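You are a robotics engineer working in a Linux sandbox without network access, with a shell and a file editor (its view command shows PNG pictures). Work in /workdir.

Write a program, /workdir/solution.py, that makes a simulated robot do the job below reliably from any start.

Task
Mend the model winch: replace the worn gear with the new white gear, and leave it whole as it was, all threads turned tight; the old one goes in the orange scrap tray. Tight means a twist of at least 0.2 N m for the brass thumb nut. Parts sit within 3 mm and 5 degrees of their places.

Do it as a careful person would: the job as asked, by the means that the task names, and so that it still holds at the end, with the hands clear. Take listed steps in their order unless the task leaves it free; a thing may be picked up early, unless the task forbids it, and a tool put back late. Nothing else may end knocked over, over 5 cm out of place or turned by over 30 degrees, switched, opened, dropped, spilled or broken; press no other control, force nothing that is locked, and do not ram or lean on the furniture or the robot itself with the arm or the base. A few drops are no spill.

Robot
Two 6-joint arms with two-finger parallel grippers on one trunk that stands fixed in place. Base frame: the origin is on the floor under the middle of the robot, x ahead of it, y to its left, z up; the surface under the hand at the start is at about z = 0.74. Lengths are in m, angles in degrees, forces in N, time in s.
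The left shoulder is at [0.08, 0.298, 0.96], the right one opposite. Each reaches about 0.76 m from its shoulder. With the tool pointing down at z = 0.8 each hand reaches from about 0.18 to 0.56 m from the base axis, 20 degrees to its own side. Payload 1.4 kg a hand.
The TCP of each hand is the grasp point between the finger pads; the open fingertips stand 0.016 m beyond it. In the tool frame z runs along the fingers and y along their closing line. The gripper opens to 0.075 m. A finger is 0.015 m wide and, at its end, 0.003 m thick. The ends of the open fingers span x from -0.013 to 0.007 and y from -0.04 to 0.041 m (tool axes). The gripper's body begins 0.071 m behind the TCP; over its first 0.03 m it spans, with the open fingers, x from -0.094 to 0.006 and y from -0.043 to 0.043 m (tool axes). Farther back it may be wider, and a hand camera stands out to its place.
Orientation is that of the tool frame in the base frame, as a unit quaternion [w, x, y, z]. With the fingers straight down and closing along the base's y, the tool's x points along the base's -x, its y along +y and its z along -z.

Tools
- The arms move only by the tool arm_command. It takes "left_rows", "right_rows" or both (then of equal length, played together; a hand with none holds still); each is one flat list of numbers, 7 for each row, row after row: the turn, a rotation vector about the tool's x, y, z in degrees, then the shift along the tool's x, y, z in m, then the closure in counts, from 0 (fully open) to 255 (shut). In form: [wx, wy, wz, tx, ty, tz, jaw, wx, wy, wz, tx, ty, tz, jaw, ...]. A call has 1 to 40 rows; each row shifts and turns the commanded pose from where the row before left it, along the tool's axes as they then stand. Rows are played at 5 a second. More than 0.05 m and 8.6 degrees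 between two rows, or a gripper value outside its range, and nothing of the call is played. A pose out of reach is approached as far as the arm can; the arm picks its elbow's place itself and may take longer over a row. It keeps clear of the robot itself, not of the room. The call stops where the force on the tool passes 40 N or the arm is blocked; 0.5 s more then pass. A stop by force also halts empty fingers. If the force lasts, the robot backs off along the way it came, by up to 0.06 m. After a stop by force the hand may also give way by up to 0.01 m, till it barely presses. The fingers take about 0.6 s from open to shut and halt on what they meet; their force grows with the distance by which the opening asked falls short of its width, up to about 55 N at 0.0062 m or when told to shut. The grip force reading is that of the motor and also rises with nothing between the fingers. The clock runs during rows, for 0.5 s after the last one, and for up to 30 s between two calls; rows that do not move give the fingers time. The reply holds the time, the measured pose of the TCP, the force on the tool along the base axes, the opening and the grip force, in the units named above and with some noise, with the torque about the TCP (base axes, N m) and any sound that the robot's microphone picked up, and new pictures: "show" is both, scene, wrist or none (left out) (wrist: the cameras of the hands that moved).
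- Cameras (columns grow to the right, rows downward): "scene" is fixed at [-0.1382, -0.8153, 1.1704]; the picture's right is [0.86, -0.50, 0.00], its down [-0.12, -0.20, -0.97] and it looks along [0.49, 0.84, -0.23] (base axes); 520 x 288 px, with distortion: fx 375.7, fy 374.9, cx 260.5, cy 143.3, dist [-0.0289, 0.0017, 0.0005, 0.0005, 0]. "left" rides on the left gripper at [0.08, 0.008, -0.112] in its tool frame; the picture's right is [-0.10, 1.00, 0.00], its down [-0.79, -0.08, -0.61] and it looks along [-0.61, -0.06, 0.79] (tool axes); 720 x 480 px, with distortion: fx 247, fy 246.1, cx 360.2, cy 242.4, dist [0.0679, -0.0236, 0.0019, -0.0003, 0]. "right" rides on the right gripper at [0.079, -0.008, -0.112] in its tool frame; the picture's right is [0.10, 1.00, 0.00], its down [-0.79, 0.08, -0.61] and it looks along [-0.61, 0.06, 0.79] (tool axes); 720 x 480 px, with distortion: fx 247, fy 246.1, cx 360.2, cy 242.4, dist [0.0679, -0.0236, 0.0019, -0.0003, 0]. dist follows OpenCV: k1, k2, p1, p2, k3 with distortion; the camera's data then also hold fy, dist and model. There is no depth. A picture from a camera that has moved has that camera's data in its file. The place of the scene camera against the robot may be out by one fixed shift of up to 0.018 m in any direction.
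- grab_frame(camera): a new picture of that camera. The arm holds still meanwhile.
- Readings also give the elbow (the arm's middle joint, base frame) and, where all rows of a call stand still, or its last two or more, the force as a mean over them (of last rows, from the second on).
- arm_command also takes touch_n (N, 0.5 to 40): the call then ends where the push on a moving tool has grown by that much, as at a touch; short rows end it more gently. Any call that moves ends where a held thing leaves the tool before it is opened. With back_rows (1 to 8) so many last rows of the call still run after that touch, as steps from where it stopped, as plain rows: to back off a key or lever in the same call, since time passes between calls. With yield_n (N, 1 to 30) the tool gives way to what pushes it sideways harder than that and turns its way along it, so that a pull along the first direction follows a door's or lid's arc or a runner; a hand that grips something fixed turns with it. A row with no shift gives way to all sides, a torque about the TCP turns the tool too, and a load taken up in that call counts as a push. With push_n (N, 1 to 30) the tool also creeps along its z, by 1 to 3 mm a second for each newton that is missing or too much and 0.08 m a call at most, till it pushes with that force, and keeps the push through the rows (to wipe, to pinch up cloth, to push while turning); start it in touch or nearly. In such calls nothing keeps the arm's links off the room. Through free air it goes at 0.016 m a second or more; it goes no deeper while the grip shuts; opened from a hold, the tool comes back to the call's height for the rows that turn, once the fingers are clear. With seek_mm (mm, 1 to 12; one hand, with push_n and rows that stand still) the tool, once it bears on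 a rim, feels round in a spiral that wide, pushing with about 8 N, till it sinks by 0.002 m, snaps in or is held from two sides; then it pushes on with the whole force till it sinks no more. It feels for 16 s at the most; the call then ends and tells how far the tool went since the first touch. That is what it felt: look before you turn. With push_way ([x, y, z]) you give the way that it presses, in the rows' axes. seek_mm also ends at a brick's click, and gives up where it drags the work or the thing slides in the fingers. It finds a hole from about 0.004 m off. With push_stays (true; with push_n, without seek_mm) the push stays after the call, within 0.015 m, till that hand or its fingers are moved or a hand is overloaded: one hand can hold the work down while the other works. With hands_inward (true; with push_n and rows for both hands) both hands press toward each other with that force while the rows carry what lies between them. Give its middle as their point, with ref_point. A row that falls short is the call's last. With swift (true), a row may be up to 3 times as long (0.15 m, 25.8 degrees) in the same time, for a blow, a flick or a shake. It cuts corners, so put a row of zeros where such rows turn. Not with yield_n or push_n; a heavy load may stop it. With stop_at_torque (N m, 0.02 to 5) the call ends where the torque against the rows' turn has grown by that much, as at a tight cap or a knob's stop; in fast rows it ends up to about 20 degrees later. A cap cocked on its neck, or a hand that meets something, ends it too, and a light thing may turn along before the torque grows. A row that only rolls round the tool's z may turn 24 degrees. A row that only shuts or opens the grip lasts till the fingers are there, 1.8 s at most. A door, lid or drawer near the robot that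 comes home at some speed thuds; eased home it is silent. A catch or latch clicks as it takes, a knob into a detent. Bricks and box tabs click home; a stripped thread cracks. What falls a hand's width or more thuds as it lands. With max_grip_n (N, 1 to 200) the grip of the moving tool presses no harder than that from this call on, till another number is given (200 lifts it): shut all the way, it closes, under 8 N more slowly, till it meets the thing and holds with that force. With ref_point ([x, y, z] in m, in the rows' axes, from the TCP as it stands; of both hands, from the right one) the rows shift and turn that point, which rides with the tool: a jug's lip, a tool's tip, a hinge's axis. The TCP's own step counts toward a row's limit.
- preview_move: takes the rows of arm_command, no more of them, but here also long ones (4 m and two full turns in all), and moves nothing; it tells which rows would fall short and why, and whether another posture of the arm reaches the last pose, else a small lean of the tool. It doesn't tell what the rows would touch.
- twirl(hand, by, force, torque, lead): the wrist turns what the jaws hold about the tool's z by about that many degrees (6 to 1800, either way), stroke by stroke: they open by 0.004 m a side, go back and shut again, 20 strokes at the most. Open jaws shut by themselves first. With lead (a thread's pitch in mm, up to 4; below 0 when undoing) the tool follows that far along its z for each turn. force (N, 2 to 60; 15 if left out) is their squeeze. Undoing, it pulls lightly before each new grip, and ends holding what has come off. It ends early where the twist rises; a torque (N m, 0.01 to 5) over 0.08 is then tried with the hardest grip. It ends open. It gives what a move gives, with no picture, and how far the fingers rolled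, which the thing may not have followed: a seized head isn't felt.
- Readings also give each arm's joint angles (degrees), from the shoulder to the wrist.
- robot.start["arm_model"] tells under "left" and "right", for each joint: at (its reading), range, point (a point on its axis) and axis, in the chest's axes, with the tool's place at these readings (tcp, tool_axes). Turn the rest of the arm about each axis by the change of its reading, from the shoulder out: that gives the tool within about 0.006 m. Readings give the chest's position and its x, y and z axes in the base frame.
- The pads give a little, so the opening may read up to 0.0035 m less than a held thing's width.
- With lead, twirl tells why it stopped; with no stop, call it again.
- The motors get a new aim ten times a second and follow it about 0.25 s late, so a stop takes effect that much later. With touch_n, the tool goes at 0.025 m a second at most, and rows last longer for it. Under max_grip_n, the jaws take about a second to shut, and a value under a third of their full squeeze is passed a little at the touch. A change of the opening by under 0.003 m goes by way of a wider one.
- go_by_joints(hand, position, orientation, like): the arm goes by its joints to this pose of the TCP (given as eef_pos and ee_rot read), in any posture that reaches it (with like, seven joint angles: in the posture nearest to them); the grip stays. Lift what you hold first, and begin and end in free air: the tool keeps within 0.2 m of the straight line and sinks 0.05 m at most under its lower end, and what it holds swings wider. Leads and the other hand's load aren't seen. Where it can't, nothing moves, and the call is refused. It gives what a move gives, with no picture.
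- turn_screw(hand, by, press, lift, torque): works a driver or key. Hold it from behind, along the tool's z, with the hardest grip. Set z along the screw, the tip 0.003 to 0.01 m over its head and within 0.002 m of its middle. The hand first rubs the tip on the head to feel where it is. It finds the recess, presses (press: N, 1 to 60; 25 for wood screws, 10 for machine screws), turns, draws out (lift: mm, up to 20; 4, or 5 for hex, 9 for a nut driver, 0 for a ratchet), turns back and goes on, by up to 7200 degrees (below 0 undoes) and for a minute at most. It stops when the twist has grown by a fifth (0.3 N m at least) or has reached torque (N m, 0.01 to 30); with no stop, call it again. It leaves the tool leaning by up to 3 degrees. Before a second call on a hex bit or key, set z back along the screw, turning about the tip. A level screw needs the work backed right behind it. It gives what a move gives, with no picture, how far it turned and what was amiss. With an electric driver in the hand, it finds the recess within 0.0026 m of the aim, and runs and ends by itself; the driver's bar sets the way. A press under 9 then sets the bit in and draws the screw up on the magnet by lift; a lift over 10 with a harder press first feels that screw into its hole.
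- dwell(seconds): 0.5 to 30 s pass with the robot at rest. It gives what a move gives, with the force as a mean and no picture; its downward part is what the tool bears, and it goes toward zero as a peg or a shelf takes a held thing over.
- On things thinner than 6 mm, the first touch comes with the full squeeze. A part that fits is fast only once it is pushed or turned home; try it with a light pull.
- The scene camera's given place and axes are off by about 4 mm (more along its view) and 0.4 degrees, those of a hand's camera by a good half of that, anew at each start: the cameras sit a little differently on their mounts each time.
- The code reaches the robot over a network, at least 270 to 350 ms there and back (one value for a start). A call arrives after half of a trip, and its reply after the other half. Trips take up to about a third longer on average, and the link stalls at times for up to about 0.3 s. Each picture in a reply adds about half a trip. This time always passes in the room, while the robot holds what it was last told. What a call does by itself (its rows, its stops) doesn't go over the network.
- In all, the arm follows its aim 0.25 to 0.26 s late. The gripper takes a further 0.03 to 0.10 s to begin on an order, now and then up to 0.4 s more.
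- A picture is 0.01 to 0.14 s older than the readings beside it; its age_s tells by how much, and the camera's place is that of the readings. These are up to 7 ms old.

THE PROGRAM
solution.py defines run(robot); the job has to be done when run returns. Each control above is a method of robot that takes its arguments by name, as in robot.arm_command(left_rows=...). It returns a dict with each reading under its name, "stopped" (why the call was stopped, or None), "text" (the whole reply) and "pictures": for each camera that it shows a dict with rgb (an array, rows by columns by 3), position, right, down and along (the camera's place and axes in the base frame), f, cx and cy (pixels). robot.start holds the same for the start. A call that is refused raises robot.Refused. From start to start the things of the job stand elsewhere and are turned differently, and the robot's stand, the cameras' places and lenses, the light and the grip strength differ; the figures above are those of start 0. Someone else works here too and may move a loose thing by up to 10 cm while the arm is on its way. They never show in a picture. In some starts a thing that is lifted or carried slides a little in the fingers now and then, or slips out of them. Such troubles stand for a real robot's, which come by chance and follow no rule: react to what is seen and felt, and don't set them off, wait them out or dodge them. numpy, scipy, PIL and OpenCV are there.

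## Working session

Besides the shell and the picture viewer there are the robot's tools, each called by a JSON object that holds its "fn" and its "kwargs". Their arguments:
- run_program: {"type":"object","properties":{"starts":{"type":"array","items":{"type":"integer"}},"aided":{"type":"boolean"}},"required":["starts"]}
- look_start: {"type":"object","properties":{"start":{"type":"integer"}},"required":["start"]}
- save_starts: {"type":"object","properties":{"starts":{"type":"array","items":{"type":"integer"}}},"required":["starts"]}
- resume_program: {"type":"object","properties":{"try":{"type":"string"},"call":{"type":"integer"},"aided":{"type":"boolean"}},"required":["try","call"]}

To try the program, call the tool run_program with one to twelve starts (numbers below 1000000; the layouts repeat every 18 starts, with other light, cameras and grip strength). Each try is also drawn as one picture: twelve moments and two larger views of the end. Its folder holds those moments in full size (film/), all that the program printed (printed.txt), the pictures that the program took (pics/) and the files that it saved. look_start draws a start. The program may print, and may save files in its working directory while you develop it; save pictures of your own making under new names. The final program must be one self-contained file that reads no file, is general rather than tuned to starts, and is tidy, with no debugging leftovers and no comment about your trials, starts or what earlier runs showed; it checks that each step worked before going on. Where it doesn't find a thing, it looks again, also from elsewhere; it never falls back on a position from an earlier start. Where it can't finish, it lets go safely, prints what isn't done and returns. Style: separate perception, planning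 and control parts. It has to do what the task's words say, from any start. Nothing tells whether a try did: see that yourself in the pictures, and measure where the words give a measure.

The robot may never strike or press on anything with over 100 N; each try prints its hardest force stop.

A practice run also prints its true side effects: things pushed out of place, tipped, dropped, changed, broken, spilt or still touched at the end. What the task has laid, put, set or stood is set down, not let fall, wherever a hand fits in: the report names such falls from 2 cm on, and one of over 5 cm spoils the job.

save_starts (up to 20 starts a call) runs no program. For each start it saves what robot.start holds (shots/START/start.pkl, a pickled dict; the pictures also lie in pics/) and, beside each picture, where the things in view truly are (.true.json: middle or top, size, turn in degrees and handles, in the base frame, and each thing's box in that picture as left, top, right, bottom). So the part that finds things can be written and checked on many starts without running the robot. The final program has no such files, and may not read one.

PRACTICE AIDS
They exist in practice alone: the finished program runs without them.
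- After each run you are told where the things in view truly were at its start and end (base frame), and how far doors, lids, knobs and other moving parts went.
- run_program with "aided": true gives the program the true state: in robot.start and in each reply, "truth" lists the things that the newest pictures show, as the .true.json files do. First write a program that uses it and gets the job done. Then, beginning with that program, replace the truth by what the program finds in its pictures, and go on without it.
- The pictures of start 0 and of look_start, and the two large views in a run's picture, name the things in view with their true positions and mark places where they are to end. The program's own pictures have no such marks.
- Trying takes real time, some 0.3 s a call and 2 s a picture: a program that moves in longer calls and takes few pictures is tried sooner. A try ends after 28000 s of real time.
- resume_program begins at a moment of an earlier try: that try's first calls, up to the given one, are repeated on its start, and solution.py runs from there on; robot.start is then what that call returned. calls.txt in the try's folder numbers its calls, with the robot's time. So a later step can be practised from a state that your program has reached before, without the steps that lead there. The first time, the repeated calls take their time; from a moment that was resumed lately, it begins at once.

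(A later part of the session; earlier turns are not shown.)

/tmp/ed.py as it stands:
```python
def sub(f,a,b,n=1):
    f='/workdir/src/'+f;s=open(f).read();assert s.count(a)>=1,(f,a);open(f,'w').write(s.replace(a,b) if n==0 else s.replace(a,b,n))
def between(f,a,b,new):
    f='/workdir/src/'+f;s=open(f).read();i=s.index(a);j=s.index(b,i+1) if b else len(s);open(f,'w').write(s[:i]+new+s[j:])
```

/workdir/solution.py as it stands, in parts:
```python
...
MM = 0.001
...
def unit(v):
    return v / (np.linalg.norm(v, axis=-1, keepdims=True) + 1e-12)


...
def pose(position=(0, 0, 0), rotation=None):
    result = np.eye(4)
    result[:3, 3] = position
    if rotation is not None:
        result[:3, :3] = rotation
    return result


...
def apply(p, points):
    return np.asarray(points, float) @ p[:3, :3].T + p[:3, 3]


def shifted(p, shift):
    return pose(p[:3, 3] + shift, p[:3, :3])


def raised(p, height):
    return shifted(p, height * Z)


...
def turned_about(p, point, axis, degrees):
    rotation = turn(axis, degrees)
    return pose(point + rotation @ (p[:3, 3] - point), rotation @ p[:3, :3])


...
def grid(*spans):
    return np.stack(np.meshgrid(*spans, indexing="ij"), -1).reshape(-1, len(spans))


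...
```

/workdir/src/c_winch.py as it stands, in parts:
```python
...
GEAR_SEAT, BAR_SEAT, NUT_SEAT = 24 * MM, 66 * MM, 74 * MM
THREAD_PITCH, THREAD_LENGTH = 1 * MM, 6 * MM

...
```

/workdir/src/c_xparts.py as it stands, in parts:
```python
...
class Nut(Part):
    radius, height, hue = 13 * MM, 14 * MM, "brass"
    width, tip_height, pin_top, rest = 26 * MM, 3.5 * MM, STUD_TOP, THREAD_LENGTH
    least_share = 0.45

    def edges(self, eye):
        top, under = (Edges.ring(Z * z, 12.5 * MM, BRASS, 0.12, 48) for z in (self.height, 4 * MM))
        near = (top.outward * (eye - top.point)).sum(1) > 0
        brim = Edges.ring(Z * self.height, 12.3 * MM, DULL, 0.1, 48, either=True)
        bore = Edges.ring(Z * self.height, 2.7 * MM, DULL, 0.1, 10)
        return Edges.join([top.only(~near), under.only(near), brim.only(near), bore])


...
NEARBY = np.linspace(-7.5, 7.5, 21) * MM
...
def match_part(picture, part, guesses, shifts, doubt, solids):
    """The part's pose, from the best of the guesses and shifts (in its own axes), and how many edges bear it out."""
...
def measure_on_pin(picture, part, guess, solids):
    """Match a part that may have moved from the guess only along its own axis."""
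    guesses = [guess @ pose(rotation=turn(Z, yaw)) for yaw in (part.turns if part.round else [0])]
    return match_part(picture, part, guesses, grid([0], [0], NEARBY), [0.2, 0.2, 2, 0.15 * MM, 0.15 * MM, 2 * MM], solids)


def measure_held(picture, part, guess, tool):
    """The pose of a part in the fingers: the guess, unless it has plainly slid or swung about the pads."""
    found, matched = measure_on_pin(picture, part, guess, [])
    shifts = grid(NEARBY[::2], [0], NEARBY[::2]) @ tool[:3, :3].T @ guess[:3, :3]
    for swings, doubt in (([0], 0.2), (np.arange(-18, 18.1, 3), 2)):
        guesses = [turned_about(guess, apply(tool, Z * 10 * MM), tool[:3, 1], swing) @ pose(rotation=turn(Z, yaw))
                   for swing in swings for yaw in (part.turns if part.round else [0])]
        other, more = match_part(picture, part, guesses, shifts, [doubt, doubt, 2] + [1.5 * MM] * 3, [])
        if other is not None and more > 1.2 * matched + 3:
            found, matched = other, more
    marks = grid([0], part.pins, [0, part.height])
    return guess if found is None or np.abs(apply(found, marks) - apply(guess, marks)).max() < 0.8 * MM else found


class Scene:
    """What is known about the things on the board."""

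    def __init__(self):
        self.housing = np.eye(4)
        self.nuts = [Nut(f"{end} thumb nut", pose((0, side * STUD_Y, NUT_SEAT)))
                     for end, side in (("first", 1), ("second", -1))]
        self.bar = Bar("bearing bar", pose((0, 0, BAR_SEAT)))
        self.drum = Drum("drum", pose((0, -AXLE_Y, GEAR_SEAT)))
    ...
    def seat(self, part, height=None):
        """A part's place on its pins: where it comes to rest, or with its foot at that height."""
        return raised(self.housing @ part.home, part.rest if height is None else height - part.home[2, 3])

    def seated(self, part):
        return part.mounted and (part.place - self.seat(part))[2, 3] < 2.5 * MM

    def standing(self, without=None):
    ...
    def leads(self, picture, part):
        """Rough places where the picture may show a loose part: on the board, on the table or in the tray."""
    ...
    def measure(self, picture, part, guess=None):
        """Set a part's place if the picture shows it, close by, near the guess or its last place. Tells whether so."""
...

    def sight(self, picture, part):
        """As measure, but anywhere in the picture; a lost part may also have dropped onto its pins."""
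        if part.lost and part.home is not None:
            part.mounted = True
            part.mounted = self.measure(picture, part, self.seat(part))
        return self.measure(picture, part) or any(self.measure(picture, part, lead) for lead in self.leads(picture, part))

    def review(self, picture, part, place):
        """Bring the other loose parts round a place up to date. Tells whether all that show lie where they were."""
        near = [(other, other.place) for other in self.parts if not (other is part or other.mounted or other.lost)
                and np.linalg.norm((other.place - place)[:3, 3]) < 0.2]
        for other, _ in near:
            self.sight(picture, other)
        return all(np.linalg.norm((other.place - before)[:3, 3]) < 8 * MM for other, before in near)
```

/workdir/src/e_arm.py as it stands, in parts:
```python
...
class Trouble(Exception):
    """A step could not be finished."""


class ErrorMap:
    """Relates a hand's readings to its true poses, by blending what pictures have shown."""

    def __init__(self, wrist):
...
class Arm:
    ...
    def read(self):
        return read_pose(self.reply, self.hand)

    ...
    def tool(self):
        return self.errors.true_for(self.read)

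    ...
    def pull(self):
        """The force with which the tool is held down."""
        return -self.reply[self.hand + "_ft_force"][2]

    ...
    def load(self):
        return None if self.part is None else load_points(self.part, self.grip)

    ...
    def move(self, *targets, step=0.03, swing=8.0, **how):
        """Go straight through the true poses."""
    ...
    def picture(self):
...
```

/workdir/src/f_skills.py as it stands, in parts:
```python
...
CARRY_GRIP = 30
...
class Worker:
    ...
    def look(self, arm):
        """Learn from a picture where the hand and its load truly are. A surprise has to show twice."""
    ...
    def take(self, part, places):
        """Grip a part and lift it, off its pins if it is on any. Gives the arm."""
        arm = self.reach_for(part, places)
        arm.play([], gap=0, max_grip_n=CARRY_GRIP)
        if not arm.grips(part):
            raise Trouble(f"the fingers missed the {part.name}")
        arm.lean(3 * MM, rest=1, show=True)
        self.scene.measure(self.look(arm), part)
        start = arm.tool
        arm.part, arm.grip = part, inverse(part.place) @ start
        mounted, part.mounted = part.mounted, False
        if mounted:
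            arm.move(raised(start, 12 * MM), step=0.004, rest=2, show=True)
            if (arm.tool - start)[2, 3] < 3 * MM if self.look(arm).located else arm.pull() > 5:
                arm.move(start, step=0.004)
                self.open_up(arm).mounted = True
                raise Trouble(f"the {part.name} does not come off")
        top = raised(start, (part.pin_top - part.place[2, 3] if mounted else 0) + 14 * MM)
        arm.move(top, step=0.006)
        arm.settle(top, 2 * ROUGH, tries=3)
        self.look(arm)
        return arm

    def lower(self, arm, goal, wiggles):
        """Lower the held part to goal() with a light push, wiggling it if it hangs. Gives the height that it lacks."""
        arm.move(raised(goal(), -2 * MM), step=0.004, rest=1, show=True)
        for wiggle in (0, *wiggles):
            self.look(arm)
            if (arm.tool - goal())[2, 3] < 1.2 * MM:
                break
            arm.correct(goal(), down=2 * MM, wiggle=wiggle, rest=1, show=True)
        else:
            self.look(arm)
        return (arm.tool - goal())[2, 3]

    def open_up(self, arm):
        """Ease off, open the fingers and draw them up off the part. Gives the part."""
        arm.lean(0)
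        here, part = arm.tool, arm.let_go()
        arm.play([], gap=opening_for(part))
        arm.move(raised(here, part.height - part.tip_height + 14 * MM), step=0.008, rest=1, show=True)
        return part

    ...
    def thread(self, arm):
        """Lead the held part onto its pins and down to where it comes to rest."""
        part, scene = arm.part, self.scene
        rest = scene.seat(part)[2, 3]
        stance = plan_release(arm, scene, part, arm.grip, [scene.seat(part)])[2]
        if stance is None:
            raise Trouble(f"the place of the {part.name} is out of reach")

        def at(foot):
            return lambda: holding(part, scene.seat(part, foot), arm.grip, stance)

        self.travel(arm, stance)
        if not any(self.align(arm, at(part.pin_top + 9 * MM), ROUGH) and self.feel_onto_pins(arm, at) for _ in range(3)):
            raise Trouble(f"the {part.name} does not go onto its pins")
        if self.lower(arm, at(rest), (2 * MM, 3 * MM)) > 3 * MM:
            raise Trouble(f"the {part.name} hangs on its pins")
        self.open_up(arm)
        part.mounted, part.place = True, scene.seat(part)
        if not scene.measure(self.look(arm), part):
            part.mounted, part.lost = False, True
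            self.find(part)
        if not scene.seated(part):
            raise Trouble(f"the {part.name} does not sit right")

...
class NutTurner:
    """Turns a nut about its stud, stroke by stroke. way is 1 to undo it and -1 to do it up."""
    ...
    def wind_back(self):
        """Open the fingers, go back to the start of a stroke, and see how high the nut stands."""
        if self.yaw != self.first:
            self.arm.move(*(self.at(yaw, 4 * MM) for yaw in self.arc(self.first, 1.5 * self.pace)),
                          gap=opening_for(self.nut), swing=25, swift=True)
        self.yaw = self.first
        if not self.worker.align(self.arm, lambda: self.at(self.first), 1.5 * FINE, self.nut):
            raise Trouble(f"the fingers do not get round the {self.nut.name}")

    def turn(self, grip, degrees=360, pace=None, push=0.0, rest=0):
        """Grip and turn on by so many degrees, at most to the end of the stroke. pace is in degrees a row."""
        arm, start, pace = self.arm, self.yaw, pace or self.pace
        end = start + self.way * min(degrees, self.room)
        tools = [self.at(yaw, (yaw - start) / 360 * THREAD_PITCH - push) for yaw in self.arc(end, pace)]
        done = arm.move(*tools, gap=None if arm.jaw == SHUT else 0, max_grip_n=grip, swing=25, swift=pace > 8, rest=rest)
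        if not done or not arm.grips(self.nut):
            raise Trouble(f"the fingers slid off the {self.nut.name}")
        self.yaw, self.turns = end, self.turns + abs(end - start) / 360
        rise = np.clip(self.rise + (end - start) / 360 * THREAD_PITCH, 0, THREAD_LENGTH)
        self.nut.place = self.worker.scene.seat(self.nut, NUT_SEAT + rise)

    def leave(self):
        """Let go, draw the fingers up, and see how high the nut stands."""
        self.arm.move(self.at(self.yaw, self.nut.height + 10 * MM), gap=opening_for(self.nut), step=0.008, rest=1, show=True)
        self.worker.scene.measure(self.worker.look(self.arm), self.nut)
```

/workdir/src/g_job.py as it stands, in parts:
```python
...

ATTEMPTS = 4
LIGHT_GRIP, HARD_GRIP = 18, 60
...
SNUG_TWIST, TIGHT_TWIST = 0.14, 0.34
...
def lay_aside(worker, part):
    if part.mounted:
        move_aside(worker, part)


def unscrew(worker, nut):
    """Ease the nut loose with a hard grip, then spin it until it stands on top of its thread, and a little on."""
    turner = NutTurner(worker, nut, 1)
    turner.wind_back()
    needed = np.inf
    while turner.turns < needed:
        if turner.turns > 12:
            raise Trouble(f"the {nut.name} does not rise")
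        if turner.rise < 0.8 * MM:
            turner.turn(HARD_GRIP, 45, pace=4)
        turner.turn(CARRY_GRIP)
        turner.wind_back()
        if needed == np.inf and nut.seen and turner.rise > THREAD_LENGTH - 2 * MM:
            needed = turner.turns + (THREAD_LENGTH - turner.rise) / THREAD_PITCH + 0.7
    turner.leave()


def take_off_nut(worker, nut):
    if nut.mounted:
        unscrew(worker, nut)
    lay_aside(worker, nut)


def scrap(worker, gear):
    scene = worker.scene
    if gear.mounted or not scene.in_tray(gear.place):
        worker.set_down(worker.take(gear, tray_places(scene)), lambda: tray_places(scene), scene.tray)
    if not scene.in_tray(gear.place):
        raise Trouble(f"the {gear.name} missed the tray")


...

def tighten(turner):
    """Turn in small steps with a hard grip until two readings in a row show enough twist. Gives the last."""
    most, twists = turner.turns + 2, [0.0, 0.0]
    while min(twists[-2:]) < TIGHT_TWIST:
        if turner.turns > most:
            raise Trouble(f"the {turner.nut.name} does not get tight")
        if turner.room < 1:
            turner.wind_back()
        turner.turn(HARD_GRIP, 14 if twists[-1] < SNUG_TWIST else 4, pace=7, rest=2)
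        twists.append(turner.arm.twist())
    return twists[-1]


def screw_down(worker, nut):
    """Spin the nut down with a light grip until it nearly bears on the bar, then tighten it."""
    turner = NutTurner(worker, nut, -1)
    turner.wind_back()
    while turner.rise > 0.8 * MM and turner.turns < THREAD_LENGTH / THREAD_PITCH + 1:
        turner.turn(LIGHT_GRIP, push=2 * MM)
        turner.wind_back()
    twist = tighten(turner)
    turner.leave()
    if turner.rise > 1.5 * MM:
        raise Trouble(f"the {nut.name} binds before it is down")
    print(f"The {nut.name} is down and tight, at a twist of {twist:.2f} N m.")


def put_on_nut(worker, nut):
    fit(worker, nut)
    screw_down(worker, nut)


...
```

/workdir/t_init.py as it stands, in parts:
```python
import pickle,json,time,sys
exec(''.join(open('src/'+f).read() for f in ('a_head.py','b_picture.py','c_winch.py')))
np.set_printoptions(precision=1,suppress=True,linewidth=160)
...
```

```bash
cd /workdir && cat > /tmp/evsum.py <<'E'
import pickle,numpy as np,collections
np.set_printoptions(precision=1,suppress=True,linewidth=200)
R=sum((pickle.load(open('/tmp/ev%d.pkl'%i,'rb')) for i in (0,1)),[])
by=collections.defaultdict(list)
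for F,name,c,row in R: by[name.split()[-1] if 'gear' not in name else name].append((F,c,row))
for name,L in by.items():
    for k in (None,0,1):
        E=np.array([r[k] for _,_,r in L]);h=np.hypot(E[:,0],E[:,1]);v=np.abs(E[:,2]);t=np.abs(E[:,3])
        print('%-11s %-5s n%4d  horiz p50/90/99/max'%(name,k,len(E)),np.percentile(h,[50,90,99,100]),' vert',np.percentile(v,[50,90,99,100]),' tilt',np.percentile(t,[50,90,99,100]))
for F,name,c,row in R:
    if np.abs(row[0]-row[1]).max()>1.2 and name!='drum': print(F,name,c,row[None],row[0],row[1])
E
python3 /tmp/evsum.py | head -80
```

```text
nut         None  n 459  horiz p50/90/99/max [1.  1.9 2.8 3.3]  vert [0.5 1.2 1.8 2.2]  tilt [0.2 0.7 1.  1.8]
nut         0     n 459  horiz p50/90/99/max [1.  1.9 2.8 3.3]  vert [0.6 1.5 3.7 4. ]  tilt [0.2 0.7 0.9 1.7]
nut         1     n 459  horiz p50/90/99/max [1.  1.8 2.8 3.3]  vert [0.6 1.3 1.8 2.2]  tilt [0.2 0.7 0.9 1.7]
bar         None  n 237  horiz p50/90/99/max [1.  2.  2.8 3.6]  vert [0.5 1.2 4.5 4.8]  tilt [0.2 0.5 0.8 0.8]
bar         0     n 237  horiz p50/90/99/max [0.9 1.6 2.1 2.7]  vert [0.5 1.  1.4 1.8]  tilt [0.2 0.5 0.7 0.8]
bar         1     n 237  horiz p50/90/99/max [1.  1.6 2.  2.7]  vert [0.5 1.1 1.7 1.8]  tilt [0.2 0.5 0.7 0.8]
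drum        None  n 236  horiz p50/90/99/max [1.3 3.2 5.7 6.1]  vert [0.7 1.9 2.3 2.8]  tilt [0.4 0.9 1.6 1.8]
drum        0     n 236  horiz p50/90/99/max [1.2 3.1 3.6 3.9]  vert [0.7 1.9 2.5 3.1]  tilt [0.4 0.9 1.7 1.8]
drum        1     n 236  horiz p50/90/99/max [1.1 3.2 4.8 5. ]  vert [0.6 1.9 4.  4.5]  tilt [0.4 0.9 1.7 1.8]
worn gear   None  n  70  horiz p50/90/99/max [0.7 1.4 2.  2. ]  vert [0.5 1.3 2.2 2.2]  tilt [0.4 0.8 0.9 0.9]
worn gear   0     n  70  horiz p50/90/99/max [0.7 1.4 2.  2. ]  vert [0.5 1.3 2.2 2.2]  tilt [0.4 0.8 0.9 0.9]
worn gear   1     n  70  horiz p50/90/99/max [0.7 1.4 2.  2. ]  vert [0.5 1.3 2.2 2.2]  tilt [0.4 0.8 0.9 0.9]
white gear  None  n 176  horiz p50/90/99/max [1.4 2.6 2.9 2.9]  vert [1.1 2.7 3.2 3.3]  tilt [0.3 0.9 1.8 1.9]
white gear  0     n 176  horiz p50/90/99/max [1.3 2.6 2.9 2.9]  vert [1.  2.6 3.2 3.3]  tilt [0.4 0.9 1.8 1.9]
white gear  1     n 176  horiz p50/90/99/max [1.3 2.6 2.9 2.9]  vert [1.  2.6 3.2 3.3]  tilt [0.4 0.9 1.8 1.9]
020_start21 second thumb nut 173 [-0.1  0.5 -1.9  0.3] [-1.9  0.4  0.6  0.4] [-0.4 -0.4 -1.3  0.4]
020_start21 second thumb nut 173 [-0.   0.5 -1.9  0.3] [-1.9  0.3  0.6  0.3] [-0.3 -0.4 -1.3  0.3]
020_start21 second thumb nut 174 [ 0.   0.6 -1.4  0.4] [-1.8  0.5  1.1  0.4] [-0.3 -0.3 -0.8  0.4]
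020_start21 first thumb nut 384 [-0.5  1.2 -0.1 -0.1] [ 1.3 -0.3 -3.6 -0.3] [-0.7  0.2 -0.7 -0.3]
020_start21 first thumb nut 387 [-0.7  1.  -0.1 -0.6] [ 1.  -0.5 -3.7 -0.5] [-0.9  0.  -0.7 -0.5]
020_start21 first thumb nut 388 [ 0.1  1.   0.7 -0.6] [ 1.8 -0.5 -2.9 -0.5] [-0.1  0.1  0.1 -0.5]
020_start21 first thumb nut 389 [ 0.1  1.6 -0.2 -0.4] [ 1.8  0.1 -3.8 -0.2] [-0.1  0.7 -0.8 -0.2]
020_start21 first thumb nut 390 [ 0.3  1.5 -0.2 -1. ] [ 2.  -0.1 -3.8 -0.8] [ 0.1  0.5 -0.8 -0.8]
020_start21 first thumb nut 391 [-0.4  1.4 -0.3 -1. ] [ 1.3 -0.1 -3.9 -0.9] [-0.6  0.4 -0.9 -0.9]
020_start21 first thumb nut 392 [ 0.1  1.4 -0.5  0.2] [ 1.8 -0.1 -4.   0.1] [-0.1  0.4 -1.1  0.1]
020_start21 first thumb nut 393 [ 0.2  1.5 -0.1  0.1] [ 1.9  0.  -3.7  0.1] [ 0.   0.6 -0.7  0.1]
020_start21 first thumb nut 394 [-0.3  1.8  0.2  0.1] [ 1.4  0.3 -3.3  0.1] [-0.5  0.9 -0.4  0.1]
020_start21 first thumb nut 395 [-0.3  1.8  0.2  0.1] [ 1.4  0.3 -3.3  0.1] [-0.5  0.9 -0.4  0.1]
020_start27 bearing bar 403 [ 1.6  0.9  0.  -0.6] [ 0.8  2.   1.1 -0.6] [ 0.7  1.2 -0.2 -0.6]
020_start20 first thumb nut 84 [ 0.3  0.7 -1.2 -0.6] [-1.6  0.7  0.1 -0.4] [ 0.2  0.7 -2.1 -0.5]
020_start20 first thumb nut 85 [ 1.   0.6 -1.4  0.6] [-0.9  0.7 -0.   0.4] [ 0.9  0.7 -2.2  0.5]
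020_start28 first thumb nut 379 [-1.5  1.3 -0.8  0.2] [-0.2 -0.2  1.4  0.2] [ 0.1  1.1 -0.6  0.2]
020_start28 first thumb nut 382 [ 0.9  1.5 -0.6 -0.6] [-0.9  0.8  1.6 -0.6] [ 0.2  0.  -0.5 -0.6]
020_start28 first thumb nut 384 [ 1.2  1.8 -0.3 -0.7] [-0.6  1.1  1.9 -0.7] [ 0.5  0.3 -0.2 -0.7]
020_start28 first thumb nut 385 [ 1.   2.1 -0.4 -0.7] [-0.8  1.4  1.8 -0.7] [ 0.3  0.7 -0.2 -0.7]
020_start28 first thumb nut 386 [ 0.8  2.1 -0.   0.2] [-0.9  1.4  2.2  0.2] [0.1 0.7 0.1 0.2]
020_start28 first thumb nut 387 [ 1.1  2.2 -0.7  0.3] [-0.7  1.6  1.5  0.3] [ 0.4  0.8 -0.6  0.3]
020_start28 first thumb nut 388 [1.4 1.3 0.2 0.2] [-0.4  0.6  2.4  0.3] [ 0.7 -0.2  0.4  0.3]
020_start28 first thumb nut 389 [ 1.3  1.8 -0.9  0.2] [-0.4  1.1  1.3  0.2] [ 0.6  0.4 -0.8  0.2]
020_start28 first thumb nut 390 [1.7 1.6 0.  0.1] [-0.   0.9  2.2  0.2] [1.  0.2 0.2 0.2]
020_start28 first thumb nut 391 [ 1.4  1.3 -0.2  0.1] [-0.4  0.6  2.   0.1] [ 0.7 -0.1 -0.   0.1]
020_start28 first thumb nut 392 [ 1.1  2.1 -0.7  0.2] [-0.7  1.4  1.5  0.2] [ 0.4  0.7 -0.5  0.2]
020_start28 first thumb nut 393 [ 0.9  1.5 -0.   0.6] [-0.9  0.8  2.2  0.6] [0.2 0.  0.1 0.6]
020_start32 second thumb nut 226 [ 0.8  0.6 -1.8  0.3] [-1.7  2.   0.6  0.3] [ 0.8  0.6 -1.8  0.3]
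020_start32 second thumb nut 228 [ 1.   0.4 -1.7  0.2] [-1.5  1.8  0.7  0.2] [ 1.   0.4 -1.7  0.2]
020_start32 second thumb nut 228 [ 1.   0.4 -1.7  0.2] [-1.5  1.8  0.7  0.2] [ 1.   0.4 -1.7  0.2]
020_start32 second thumb nut 229 [ 0.9  0.1 -1.   0.2] [-1.6  1.5  1.3  0.2] [ 0.9  0.1 -1.   0.2]
020_start32 second thumb nut 230 [ 0.9  0.1 -0.9  0.4] [-1.6  1.5  1.4  0.4] [ 0.9  0.1 -0.9  0.4]
020_start32 second thumb nut 231 [ 1.   0.1 -1.   0.4] [-1.6  1.5  1.3  0.4] [ 1.   0.1 -1.   0.4]
020_start32 second thumb nut 232 [ 1.   0.1 -1.   0.4] [-1.6  1.5  1.3  0.4] [ 1.   0.1 -1.   0.4]
```

```bash
cd /workdir && cat >> /tmp/evsum.py <<'E'
print()
bad={(F) for F,name,c,row in R if name=='drum' and (max(np.abs(row[0]).max(),np.abs(row[1]).max())>3.0)}
last=None
for F,name,c,row in R:
    if name=='drum' and F in bad:
        print(F[4:],c,row[None],row[0],row[1])
E
python3 /tmp/evsum.py | awk 'f{print} /^$/{f=1}' | head -120
```

```text
start27 257 [ 0.6  0.3 -0.4  0.1] [ 0.6  0.3 -0.4  0.1] [ 0.6  0.3 -0.4  0.1]
start27 260 [1.5 1.  0.4 0.1] [1.5 1.  0.4 0.1] [1.5 1.  0.4 0.1]
start27 262 [-0.5 -1.1 -0.1  0.5] [-0.5 -1.1 -0.1  0.5] [-0.5 -1.1 -0.1  0.5]
start27 265 [-0.3 -0.5  0.   0.2] [-0.3 -0.5  0.   0.2] [-0.3 -0.5  0.   0.2]
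start27 268 [-1.  -0.4 -0.3  0.3] [-1.  -0.4 -0.3  0.3] [-1.  -0.4 -0.3  0.3]
start27 268 [-1.  -0.4 -0.3  0.3] [-1.  -0.4 -0.3  0.3] [-1.  -0.4 -0.3  0.3]
start27 269 [-0.8 -0.6 -0.6  0.2] [-0.8 -0.6 -0.6  0.2] [-0.8 -0.6 -0.6  0.2]
start27 351 [ 2.5 -1.6 -0.3 -0.6] [-0.6  0.1  1.9 -0.5] [ 1.5 -2.5  0.1 -0.5]
start27 354 [ 2.3 -0.2 -0.7 -0.4] [ 0.6  2.9  1.5 -0.4] [ 1.  -0.5 -0.3 -0.4]
start27 357 [ 2.3  0.6 -0.6 -1.8] [ 0.6  3.6  1.6 -1.8] [ 0.9  0.3 -0.3 -1.8]
start27 358 [ 1.7  0.2 -1.  -0.7] [-0.   3.3  1.2 -0.7] [ 0.3 -0.1 -0.7 -0.7]
start27 359 [ 2.2  0.1 -0.9 -0.5] [ 0.5  3.2  1.3 -0.5] [ 0.8 -0.2 -0.6 -0.5]
start27 360 [ 1.6 -0.  -0.6 -0.7] [-0.2  3.   1.6 -0.9] [ 0.2 -0.3 -0.3 -0.9]
start27 361 [ 2.2  0.2 -0.4 -0.7] [ 0.4  3.3  1.8 -0.9] [ 0.8 -0.1 -0.1 -0.9]
start27 362 [ 2.1  0.2 -0.9 -0.7] [ 0.3  3.3  1.3 -0.9] [ 0.7 -0.1 -0.5 -0.9]
start27 363 [ 2.1  0.3 -0.9 -1.6] [ 0.3  3.3  1.3 -1.7] [ 0.7 -0.1 -0.6 -1.7]
start27 364 [ 2.1  0.3 -0.9 -1.6] [ 0.3  3.3  1.3 -1.7] [ 0.7 -0.  -0.5 -1.7]
start27 365 [ 2.2  0.2 -0.8 -1.7] [ 0.4  3.2  1.3 -1.8] [ 0.8 -0.1 -0.5 -1.8]
start27 366 [ 1.6  0.8 -0.7 -1.5] [-0.1  3.9  1.5 -1.5] [ 0.2  0.5 -0.4 -1.5]
start27 367 [ 1.7  0.2 -0.8 -0.9] [-0.   3.2  1.3 -1. ] [ 0.3 -0.1 -0.5 -1. ]
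start27 368 [ 1.7  0.3 -1.3 -1.4] [-0.   3.3  0.9 -1.4] [ 0.3 -0.  -1.  -1.4]
start27 369 [ 1.3  0.1 -1.5 -0.5] [-0.6  3.1  0.6 -0.6] [-0.1 -0.2 -1.2 -0.6]
start27 370 [ 1.3  0.1 -1.2 -0.5] [-0.5  3.1  0.9 -0.6] [-0.1 -0.2 -0.9 -0.6]
start27 371 [ 1.5  0.1 -1.3  0. ] [-0.2  3.2  0.8 -0.1] [ 0.1 -0.2 -1.  -0.1]
start33 260 [-0.2  0.2  0.1  0.3] [-0.2  0.2  0.1  0.3] [-0.2  0.2  0.1  0.3]
start33 263 [ 0.1  0.1 -0.8  0.2] [ 0.1  0.1 -0.8  0.2] [ 0.1  0.1 -0.8  0.2]
start33 265 [-1.4  0.4 -1.2  0.3] [-1.4  0.4 -1.2  0.3] [-1.4  0.4 -1.2  0.3]
start33 270 [-1.2 -0.3 -1.3  0.1] [-1.2 -0.3 -1.3  0.1] [-1.2 -0.3 -1.3  0.1]
start33 270 [-1.4 -0.5 -1.3  0.2] [-1.4 -0.5 -1.3  0.2] [-1.4 -0.5 -1.3  0.2]
start33 271 [ 0.3 -1.2 -1.7  0.7] [ 0.3 -1.2 -1.7  0.7] [ 0.3 -1.2 -1.7  0.7]
start33 353 [-3.1  0.5 -0.3 -0.7] [-1.   0.2 -1.4 -0.7] [-2.1  1.3  0.2 -0.7]
start33 356 [-3.1  4.1  1.9 -0.3] [-1.8  2.1  2.1 -0.3] [-1.7  3.5  3.6 -0.3]
start33 359 [-2.9  4.4  2.2 -0.6] [-1.5  2.4  2.4 -0.7] [-1.4  3.8  3.9 -0.5]
start33 360 [-2.   5.2  1.9 -0.7] [-0.6  3.3  2.2 -0.8] [-0.5  4.7  3.6 -0.7]
start33 361 [-2.9  5.3  2.3 -0.7] [-1.5  3.4  2.5 -0.8] [-1.4  4.8  4.  -0.7]
start33 362 [-2.6  5.2  2.2 -0.7] [-1.2  3.3  2.4 -0.8] [-1.1  4.7  3.9 -0.7]
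start33 363 [-2.1  5.3  2.8 -0.7] [-0.8  3.4  3.  -0.8] [-0.7  4.8  4.5 -0.7]
start33 364 [-2.3  4.6  2.3 -0.7] [-1.   2.7  2.5 -0.8] [-0.9  4.1  4.  -0.7]
start33 365 [-2.3  4.7  2.3 -0.5] [-1.   2.8  2.5 -0.7] [-0.9  4.2  4.  -0.5]
start33 366 [-2.3  4.8  2.3 -0.4] [-1.   2.9  2.5 -0.5] [-0.9  4.3  4.  -0.4]
start33 367 [-2.3  4.9  2.2 -0.4] [-0.9  2.9  2.5 -0.5] [-0.8  4.3  3.9 -0.4]
start33 368 [-2.2  4.9  2.2 -0.4] [-0.9  2.9  2.5 -0.6] [-0.7  4.3  4.  -0.4]
start33 369 [-2.2  4.9  2.2 -0.4] [-0.8  3.   2.5 -0.6] [-0.7  4.4  4.  -0.4]
start33 370 [-2.1  4.9  2.2 -0.5] [-0.8  3.   2.5 -0.6] [-0.7  4.4  3.9 -0.5]
start33 371 [-2.1  4.8  2.2 -0.8] [-0.7  2.8  2.4 -1. ] [-0.6  4.2  3.9 -0.8]
start33 372 [-2.   4.8  2.2 -0.8] [-0.7  2.8  2.4 -1. ] [-0.6  4.2  3.9 -0.8]
start33 373 [-2.   4.7  2.1 -0.8] [-0.7  2.8  2.4 -0.9] [-0.6  4.2  3.8 -0.8]
start33 374 [-2.   4.8  2.1 -0.8] [-0.7  2.8  2.4 -0.9] [-0.5  4.2  3.8 -0.8]
start33 375 [-2.   4.9  2.1 -0.5] [-0.7  3.   2.4 -0.7] [-0.6  4.3  3.8 -0.5]
start33 376 [-2.1  5.   2.1 -0.7] [-0.8  3.1  2.4 -0.7] [-0.7  4.5  3.8 -0.7]
start33 377 [-2.2  5.1  2.1 -1. ] [-0.8  3.2  2.3 -0.9] [-0.7  4.6  3.8 -0.9]
start33 378 [-1.2  5.1  2.8  0.7] [0.1 3.1 3.1 0.8] [0.3 4.5 4.5 0.7]
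start33 379 [-1.1  4.9  1.9 -0.8] [ 0.2  3.   2.1 -0.7] [ 0.4  4.4  3.6 -0.9]
```

```bash
cd /workdir && cp -r src old/src_020 && cat > /tmp/e1.py <<'E'
exec(open('/tmp/ed.py').read())
sub('c_winch.py','THREAD_PITCH, THREAD_LENGTH = 1 * MM, 6 * MM','THREAD_PITCH, THREAD_TURNS = 1 * MM, 6\nTHREAD_LENGTH = THREAD_TURNS * THREAD_PITCH')
sub('c_xparts.py','''    least_share = 0.45

    def edges(self, eye):
        top, under''','''    least_share = 0.45
    engaged = THREAD_TURNS  # turns of thread that hold it, as counted

    def edges(self, eye):
        top, under''')
between('c_xparts.py','def measure_held','class Scene','''def measure_held(picture, part, guess, tool):
    """The pose of a part in the fingers: the guess, unless it has plainly slid or swung about the pads."""
    def sight_line(place):
        return apply(place, 0.7 * part.height * Z) - picture.camera[:3, 3]

    found, matched = measure_on_pin(picture, part, guess, [])
    found = guess if found is None else found
    shifts = grid(NEARBY[::2], [0], NEARBY[::2]) @ tool[:3, :3].T @ guess[:3, :3]
    for swings, doubt in (([0], 0.2), (np.arange(-18, 18.1, 3), 2)):
        guesses = [turned_about(guess, apply(tool, Z * 10 * MM), tool[:3, 1], swing) @ pose(rotation=turn(Z, yaw))
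                   for swing in swings for yaw in (part.turns if part.round else [0])]
        other, more = match_part(picture, part, guesses, shifts, [doubt, doubt, 2] + [1.5 * MM] * 3, [])
        if other is not None and more > 1.2 * matched + 3:
            # One picture tells little about range, so most of the former range is kept.
            line, before = sight_line(other), np.linalg.norm(sight_line(found))
            found, matched = shifted(other, 0.7 * (before * unit(line) - line)), more
    marks = grid([0], part.pins, [0, part.height])
    return guess if np.abs(apply(found, marks) - apply(guess, marks)).max() < 0.8 * MM else found


''')
sub('c_xparts.py','[2, 3] < 2.5 * MM\n','[2, 3] < 3 * MM\n')
between('c_xparts.py','    def sight(self','    def review','''    def sight(self, picture, part, within=np.inf):
        """As measure, but also farther from its last place; a lost part may also have dropped onto its pins."""
        if part.lost and part.home is not None:
            part.mounted = True
            part.mounted = self.measure(picture, part, self.seat(part))
        return self.measure(picture, part) or any(
            self.measure(picture, part, lead) for lead in self.leads(picture, part)
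            if part.place is None or np.linalg.norm((lead - part.place)[:3, 3]) < within)

''')
sub('c_xparts.py','self.sight(picture, other)\n','self.sight(picture, other, within=0.13)\n')
sub('e_arm.py','''    """A step could not be finished."""
''','''    """A step could not be finished."""


class Stuck(Trouble):
    """A part does not come off its pins."""
''')
between('f_skills.py','        if mounted:\n            arm.move(raised(start, 12','        top = raised','''        if mounted and not self.comes_off(arm):
            arm.move(start, step=0.004)
            self.open_up(arm).mounted = True
            raise Stuck(f"the {part.name} does not come off")
''')
sub('f_skills.py','''    def lower(self, arm''','''    def comes_off(self, arm):
        """Pull the held part gently up its pins. Tells whether it follows."""
        start = arm.tool
        for lift in (12 * MM, 18 * MM):
            arm.move(raised(start, lift), step=0.004, rest=2, show=True)
            seen = self.look(arm).located
            if seen and (arm.tool - start)[2, 3] > 2.5 * MM:
                return True
            if arm.pull() > 6:
                return False
        return not seen

    def lower(self, arm''')
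sub('f_skills.py','(2 * MM, 3 * MM)) > 3 * MM:','(2 * MM, 3 * MM)) > 4.5 * MM:')
sub('f_skills.py','''            raise Trouble(f"the fingers do not get round the {self.nut.name}")

    def turn(''','''            raise Trouble(f"the fingers do not get round the {self.nut.name}")
        seen = THREAD_TURNS - self.rise / THREAD_PITCH
        self.nut.engaged = np.clip(self.nut.engaged, seen - 3, seen + 3)

    def turn(''')
sub('f_skills.py','''        arm, start, pace = self.arm, self.yaw, pace or self.pace
''','''        if self.turns > 2 * THREAD_TURNS:
            raise Trouble(f"the {self.nut.name} turns without end")
        arm, start, pace = self.arm, self.yaw, pace or self.pace
''')
sub('f_skills.py','''        self.yaw, self.turns = end, self.turns + abs(end - start) / 360
        rise = np.clip(self.rise + (end - start) / 360 * THREAD_PITCH, 0, THREAD_LENGTH)
''','''        undone = (end - start) / 360
        self.yaw, self.turns = end, self.turns + abs(undone)
        self.nut.engaged -= undone
        rise = np.clip(self.rise + undone * THREAD_PITCH, 0, THREAD_LENGTH)
''')
between('g_job.py','def unscrew','def scrap','''def unscrew(worker, nut):
    """Ease the nut loose with a hard grip, then spin it until it stands on top of its thread, and a little on."""
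    turner = NutTurner(worker, nut, 1)
    while nut.engaged > -0.5:
        turner.wind_back()
        if turner.turns == 0 or turner.rise < 0.8 * MM:
            turner.turn(HARD_GRIP, 45, pace=4)
        turner.turn(CARRY_GRIP, 360 * max(nut.engaged + 0.6, 0))
    nut.engaged = 0
    turner.leave()


def take_off_nut(worker, nut):
    if nut.mounted and nut.engaged > 0:
        unscrew(worker, nut)
    try:
        lay_aside(worker, nut)
    except Stuck:
        nut.engaged = 1.5
        raise


''')
between('g_job.py','def tighten','def put_on_nut','''def tighten(turner):
    """Turn in small steps with a hard grip until two readings in a row show enough twist. Gives the last."""
    most, twists = turner.turns + 3, [0.0, 0.0]
    turner.wind_back()
    while min(twists[-2:]) < TIGHT_TWIST:
        if turner.turns > most:
            raise Trouble(f"the {turner.nut.name} does not get tight")
        if turner.room < 1:
            turner.wind_back()
        turner.turn(HARD_GRIP, 14 if twists[-1] < SNUG_TWIST else 4, pace=7, rest=2)
        twists.append(turner.arm.twist())
    return twists[-1]


def screw_down(worker, nut):
    """Spin the nut down with a light grip until it nearly bears on the bar, then tighten it."""
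    turner = NutTurner(worker, nut, -1)
    while nut.engaged < THREAD_TURNS - 0.3:
        turner.wind_back()
        turner.turn(LIGHT_GRIP, 360 * max(THREAD_TURNS - 0.2 - nut.engaged, 0), push=2 * MM)
    twist = tighten(turner)
    turner.leave()
    if turner.rise > 2.5 * MM:
        raise Trouble(f"the {nut.name} binds before it is down")
    print(f"The {nut.name} is down and tight, at a twist of {twist:.2f} N m.")


''')
sub('g_job.py','ATTEMPTS = 4','ATTEMPTS = 5')
E
python3 /tmp/e1.py && ./mk.sh dev_trace.py && python3 -c "import ast;ast.parse(open('solution.py').read())" && sed -n 1,200p src/g_job.py | head -90
```

```text
# ======================================================================================
# The job
# ======================================================================================

ATTEMPTS = 5
LIGHT_GRIP, HARD_GRIP = 18, 60
# As read from the motors, whose friction adds up to 0.1 N m to the nut's own twist.
SNUG_TWIST, TIGHT_TWIST = 0.14, 0.34


def move_aside(worker, part):
    worker.set_down(worker.take(part, free_places(worker.scene, part)), lambda: free_places(worker.scene, part))


def lay_aside(worker, part):
    if part.mounted:
        move_aside(worker, part)


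def unscrew(worker, nut):
    """Ease the nut loose with a hard grip, then spin it until it stands on top of its thread, and a little on."""
    turner = NutTurner(worker, nut, 1)
    while nut.engaged > -0.5:
        turner.wind_back()
        if turner.turns == 0 or turner.rise < 0.8 * MM:
            turner.turn(HARD_GRIP, 45, pace=4)
        turner.turn(CARRY_GRIP, 360 * max(nut.engaged + 0.6, 0))
    nut.engaged = 0
    turner.leave()


def take_off_nut(worker, nut):
    if nut.mounted and nut.engaged > 0:
        unscrew(worker, nut)
    try:
        lay_aside(worker, nut)
    except Stuck:
        nut.engaged = 1.5
        raise


def scrap(worker, gear):
    scene = worker.scene
    if gear.mounted or not scene.in_tray(gear.place):
        worker.set_down(worker.take(gear, tray_places(scene)), lambda: tray_places(scene), scene.tray)
    if not scene.in_tray(gear.place):
        raise Trouble(f"the {gear.name} missed the tray")


def check_scrap(worker, gear):
    worker.find(worker.scene.tray)
    worker.find(gear)
    scrap(worker, gear)


def fit(worker, part):
    scene = worker.scene
    if not scene.seated(part):
        if plan_grip(worker.arms, scene, part, [scene.seat(part)], EASY_TILTS) is None:
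            move_aside(worker, part)
        worker.thread(worker.take(part, [scene.seat(part)]))


def tighten(turner):
    """Turn in small steps with a hard grip until two readings in a row show enough twist. Gives the last."""
    most, twists = turner.turns + 3, [0.0, 0.0]
    turner.wind_back()
    while min(twists[-2:]) < TIGHT_TWIST:
        if turner.turns > most:
            raise Trouble(f"the {turner.nut.name} does not get tight")
        if turner.room < 1:
            turner.wind_back()
        turner.turn(HARD_GRIP, 14 if twists[-1] < SNUG_TWIST else 4, pace=7, rest=2)
        twists.append(turner.arm.twist())
    return twists[-1]


def screw_down(worker, nut):
    """Spin the nut down with a light grip until it nearly bears on the bar, then tighten it."""
    turner = NutTurner(worker, nut, -1)
    while nut.engaged < THREAD_TURNS - 0.3:
        turner.wind_back()
        turner.turn(LIGHT_GRIP, 360 * max(THREAD_TURNS - 0.2 - nut.engaged, 0), push=2 * MM)
    twist = tighten(turner)
    turner.leave()
    if turner.rise > 2.5 * MM:
        raise Trouble(f"the {nut.name} binds before it is down")
    print(f"The {nut.name} is down and tight, at a twist of {twist:.2f} N m.")
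```

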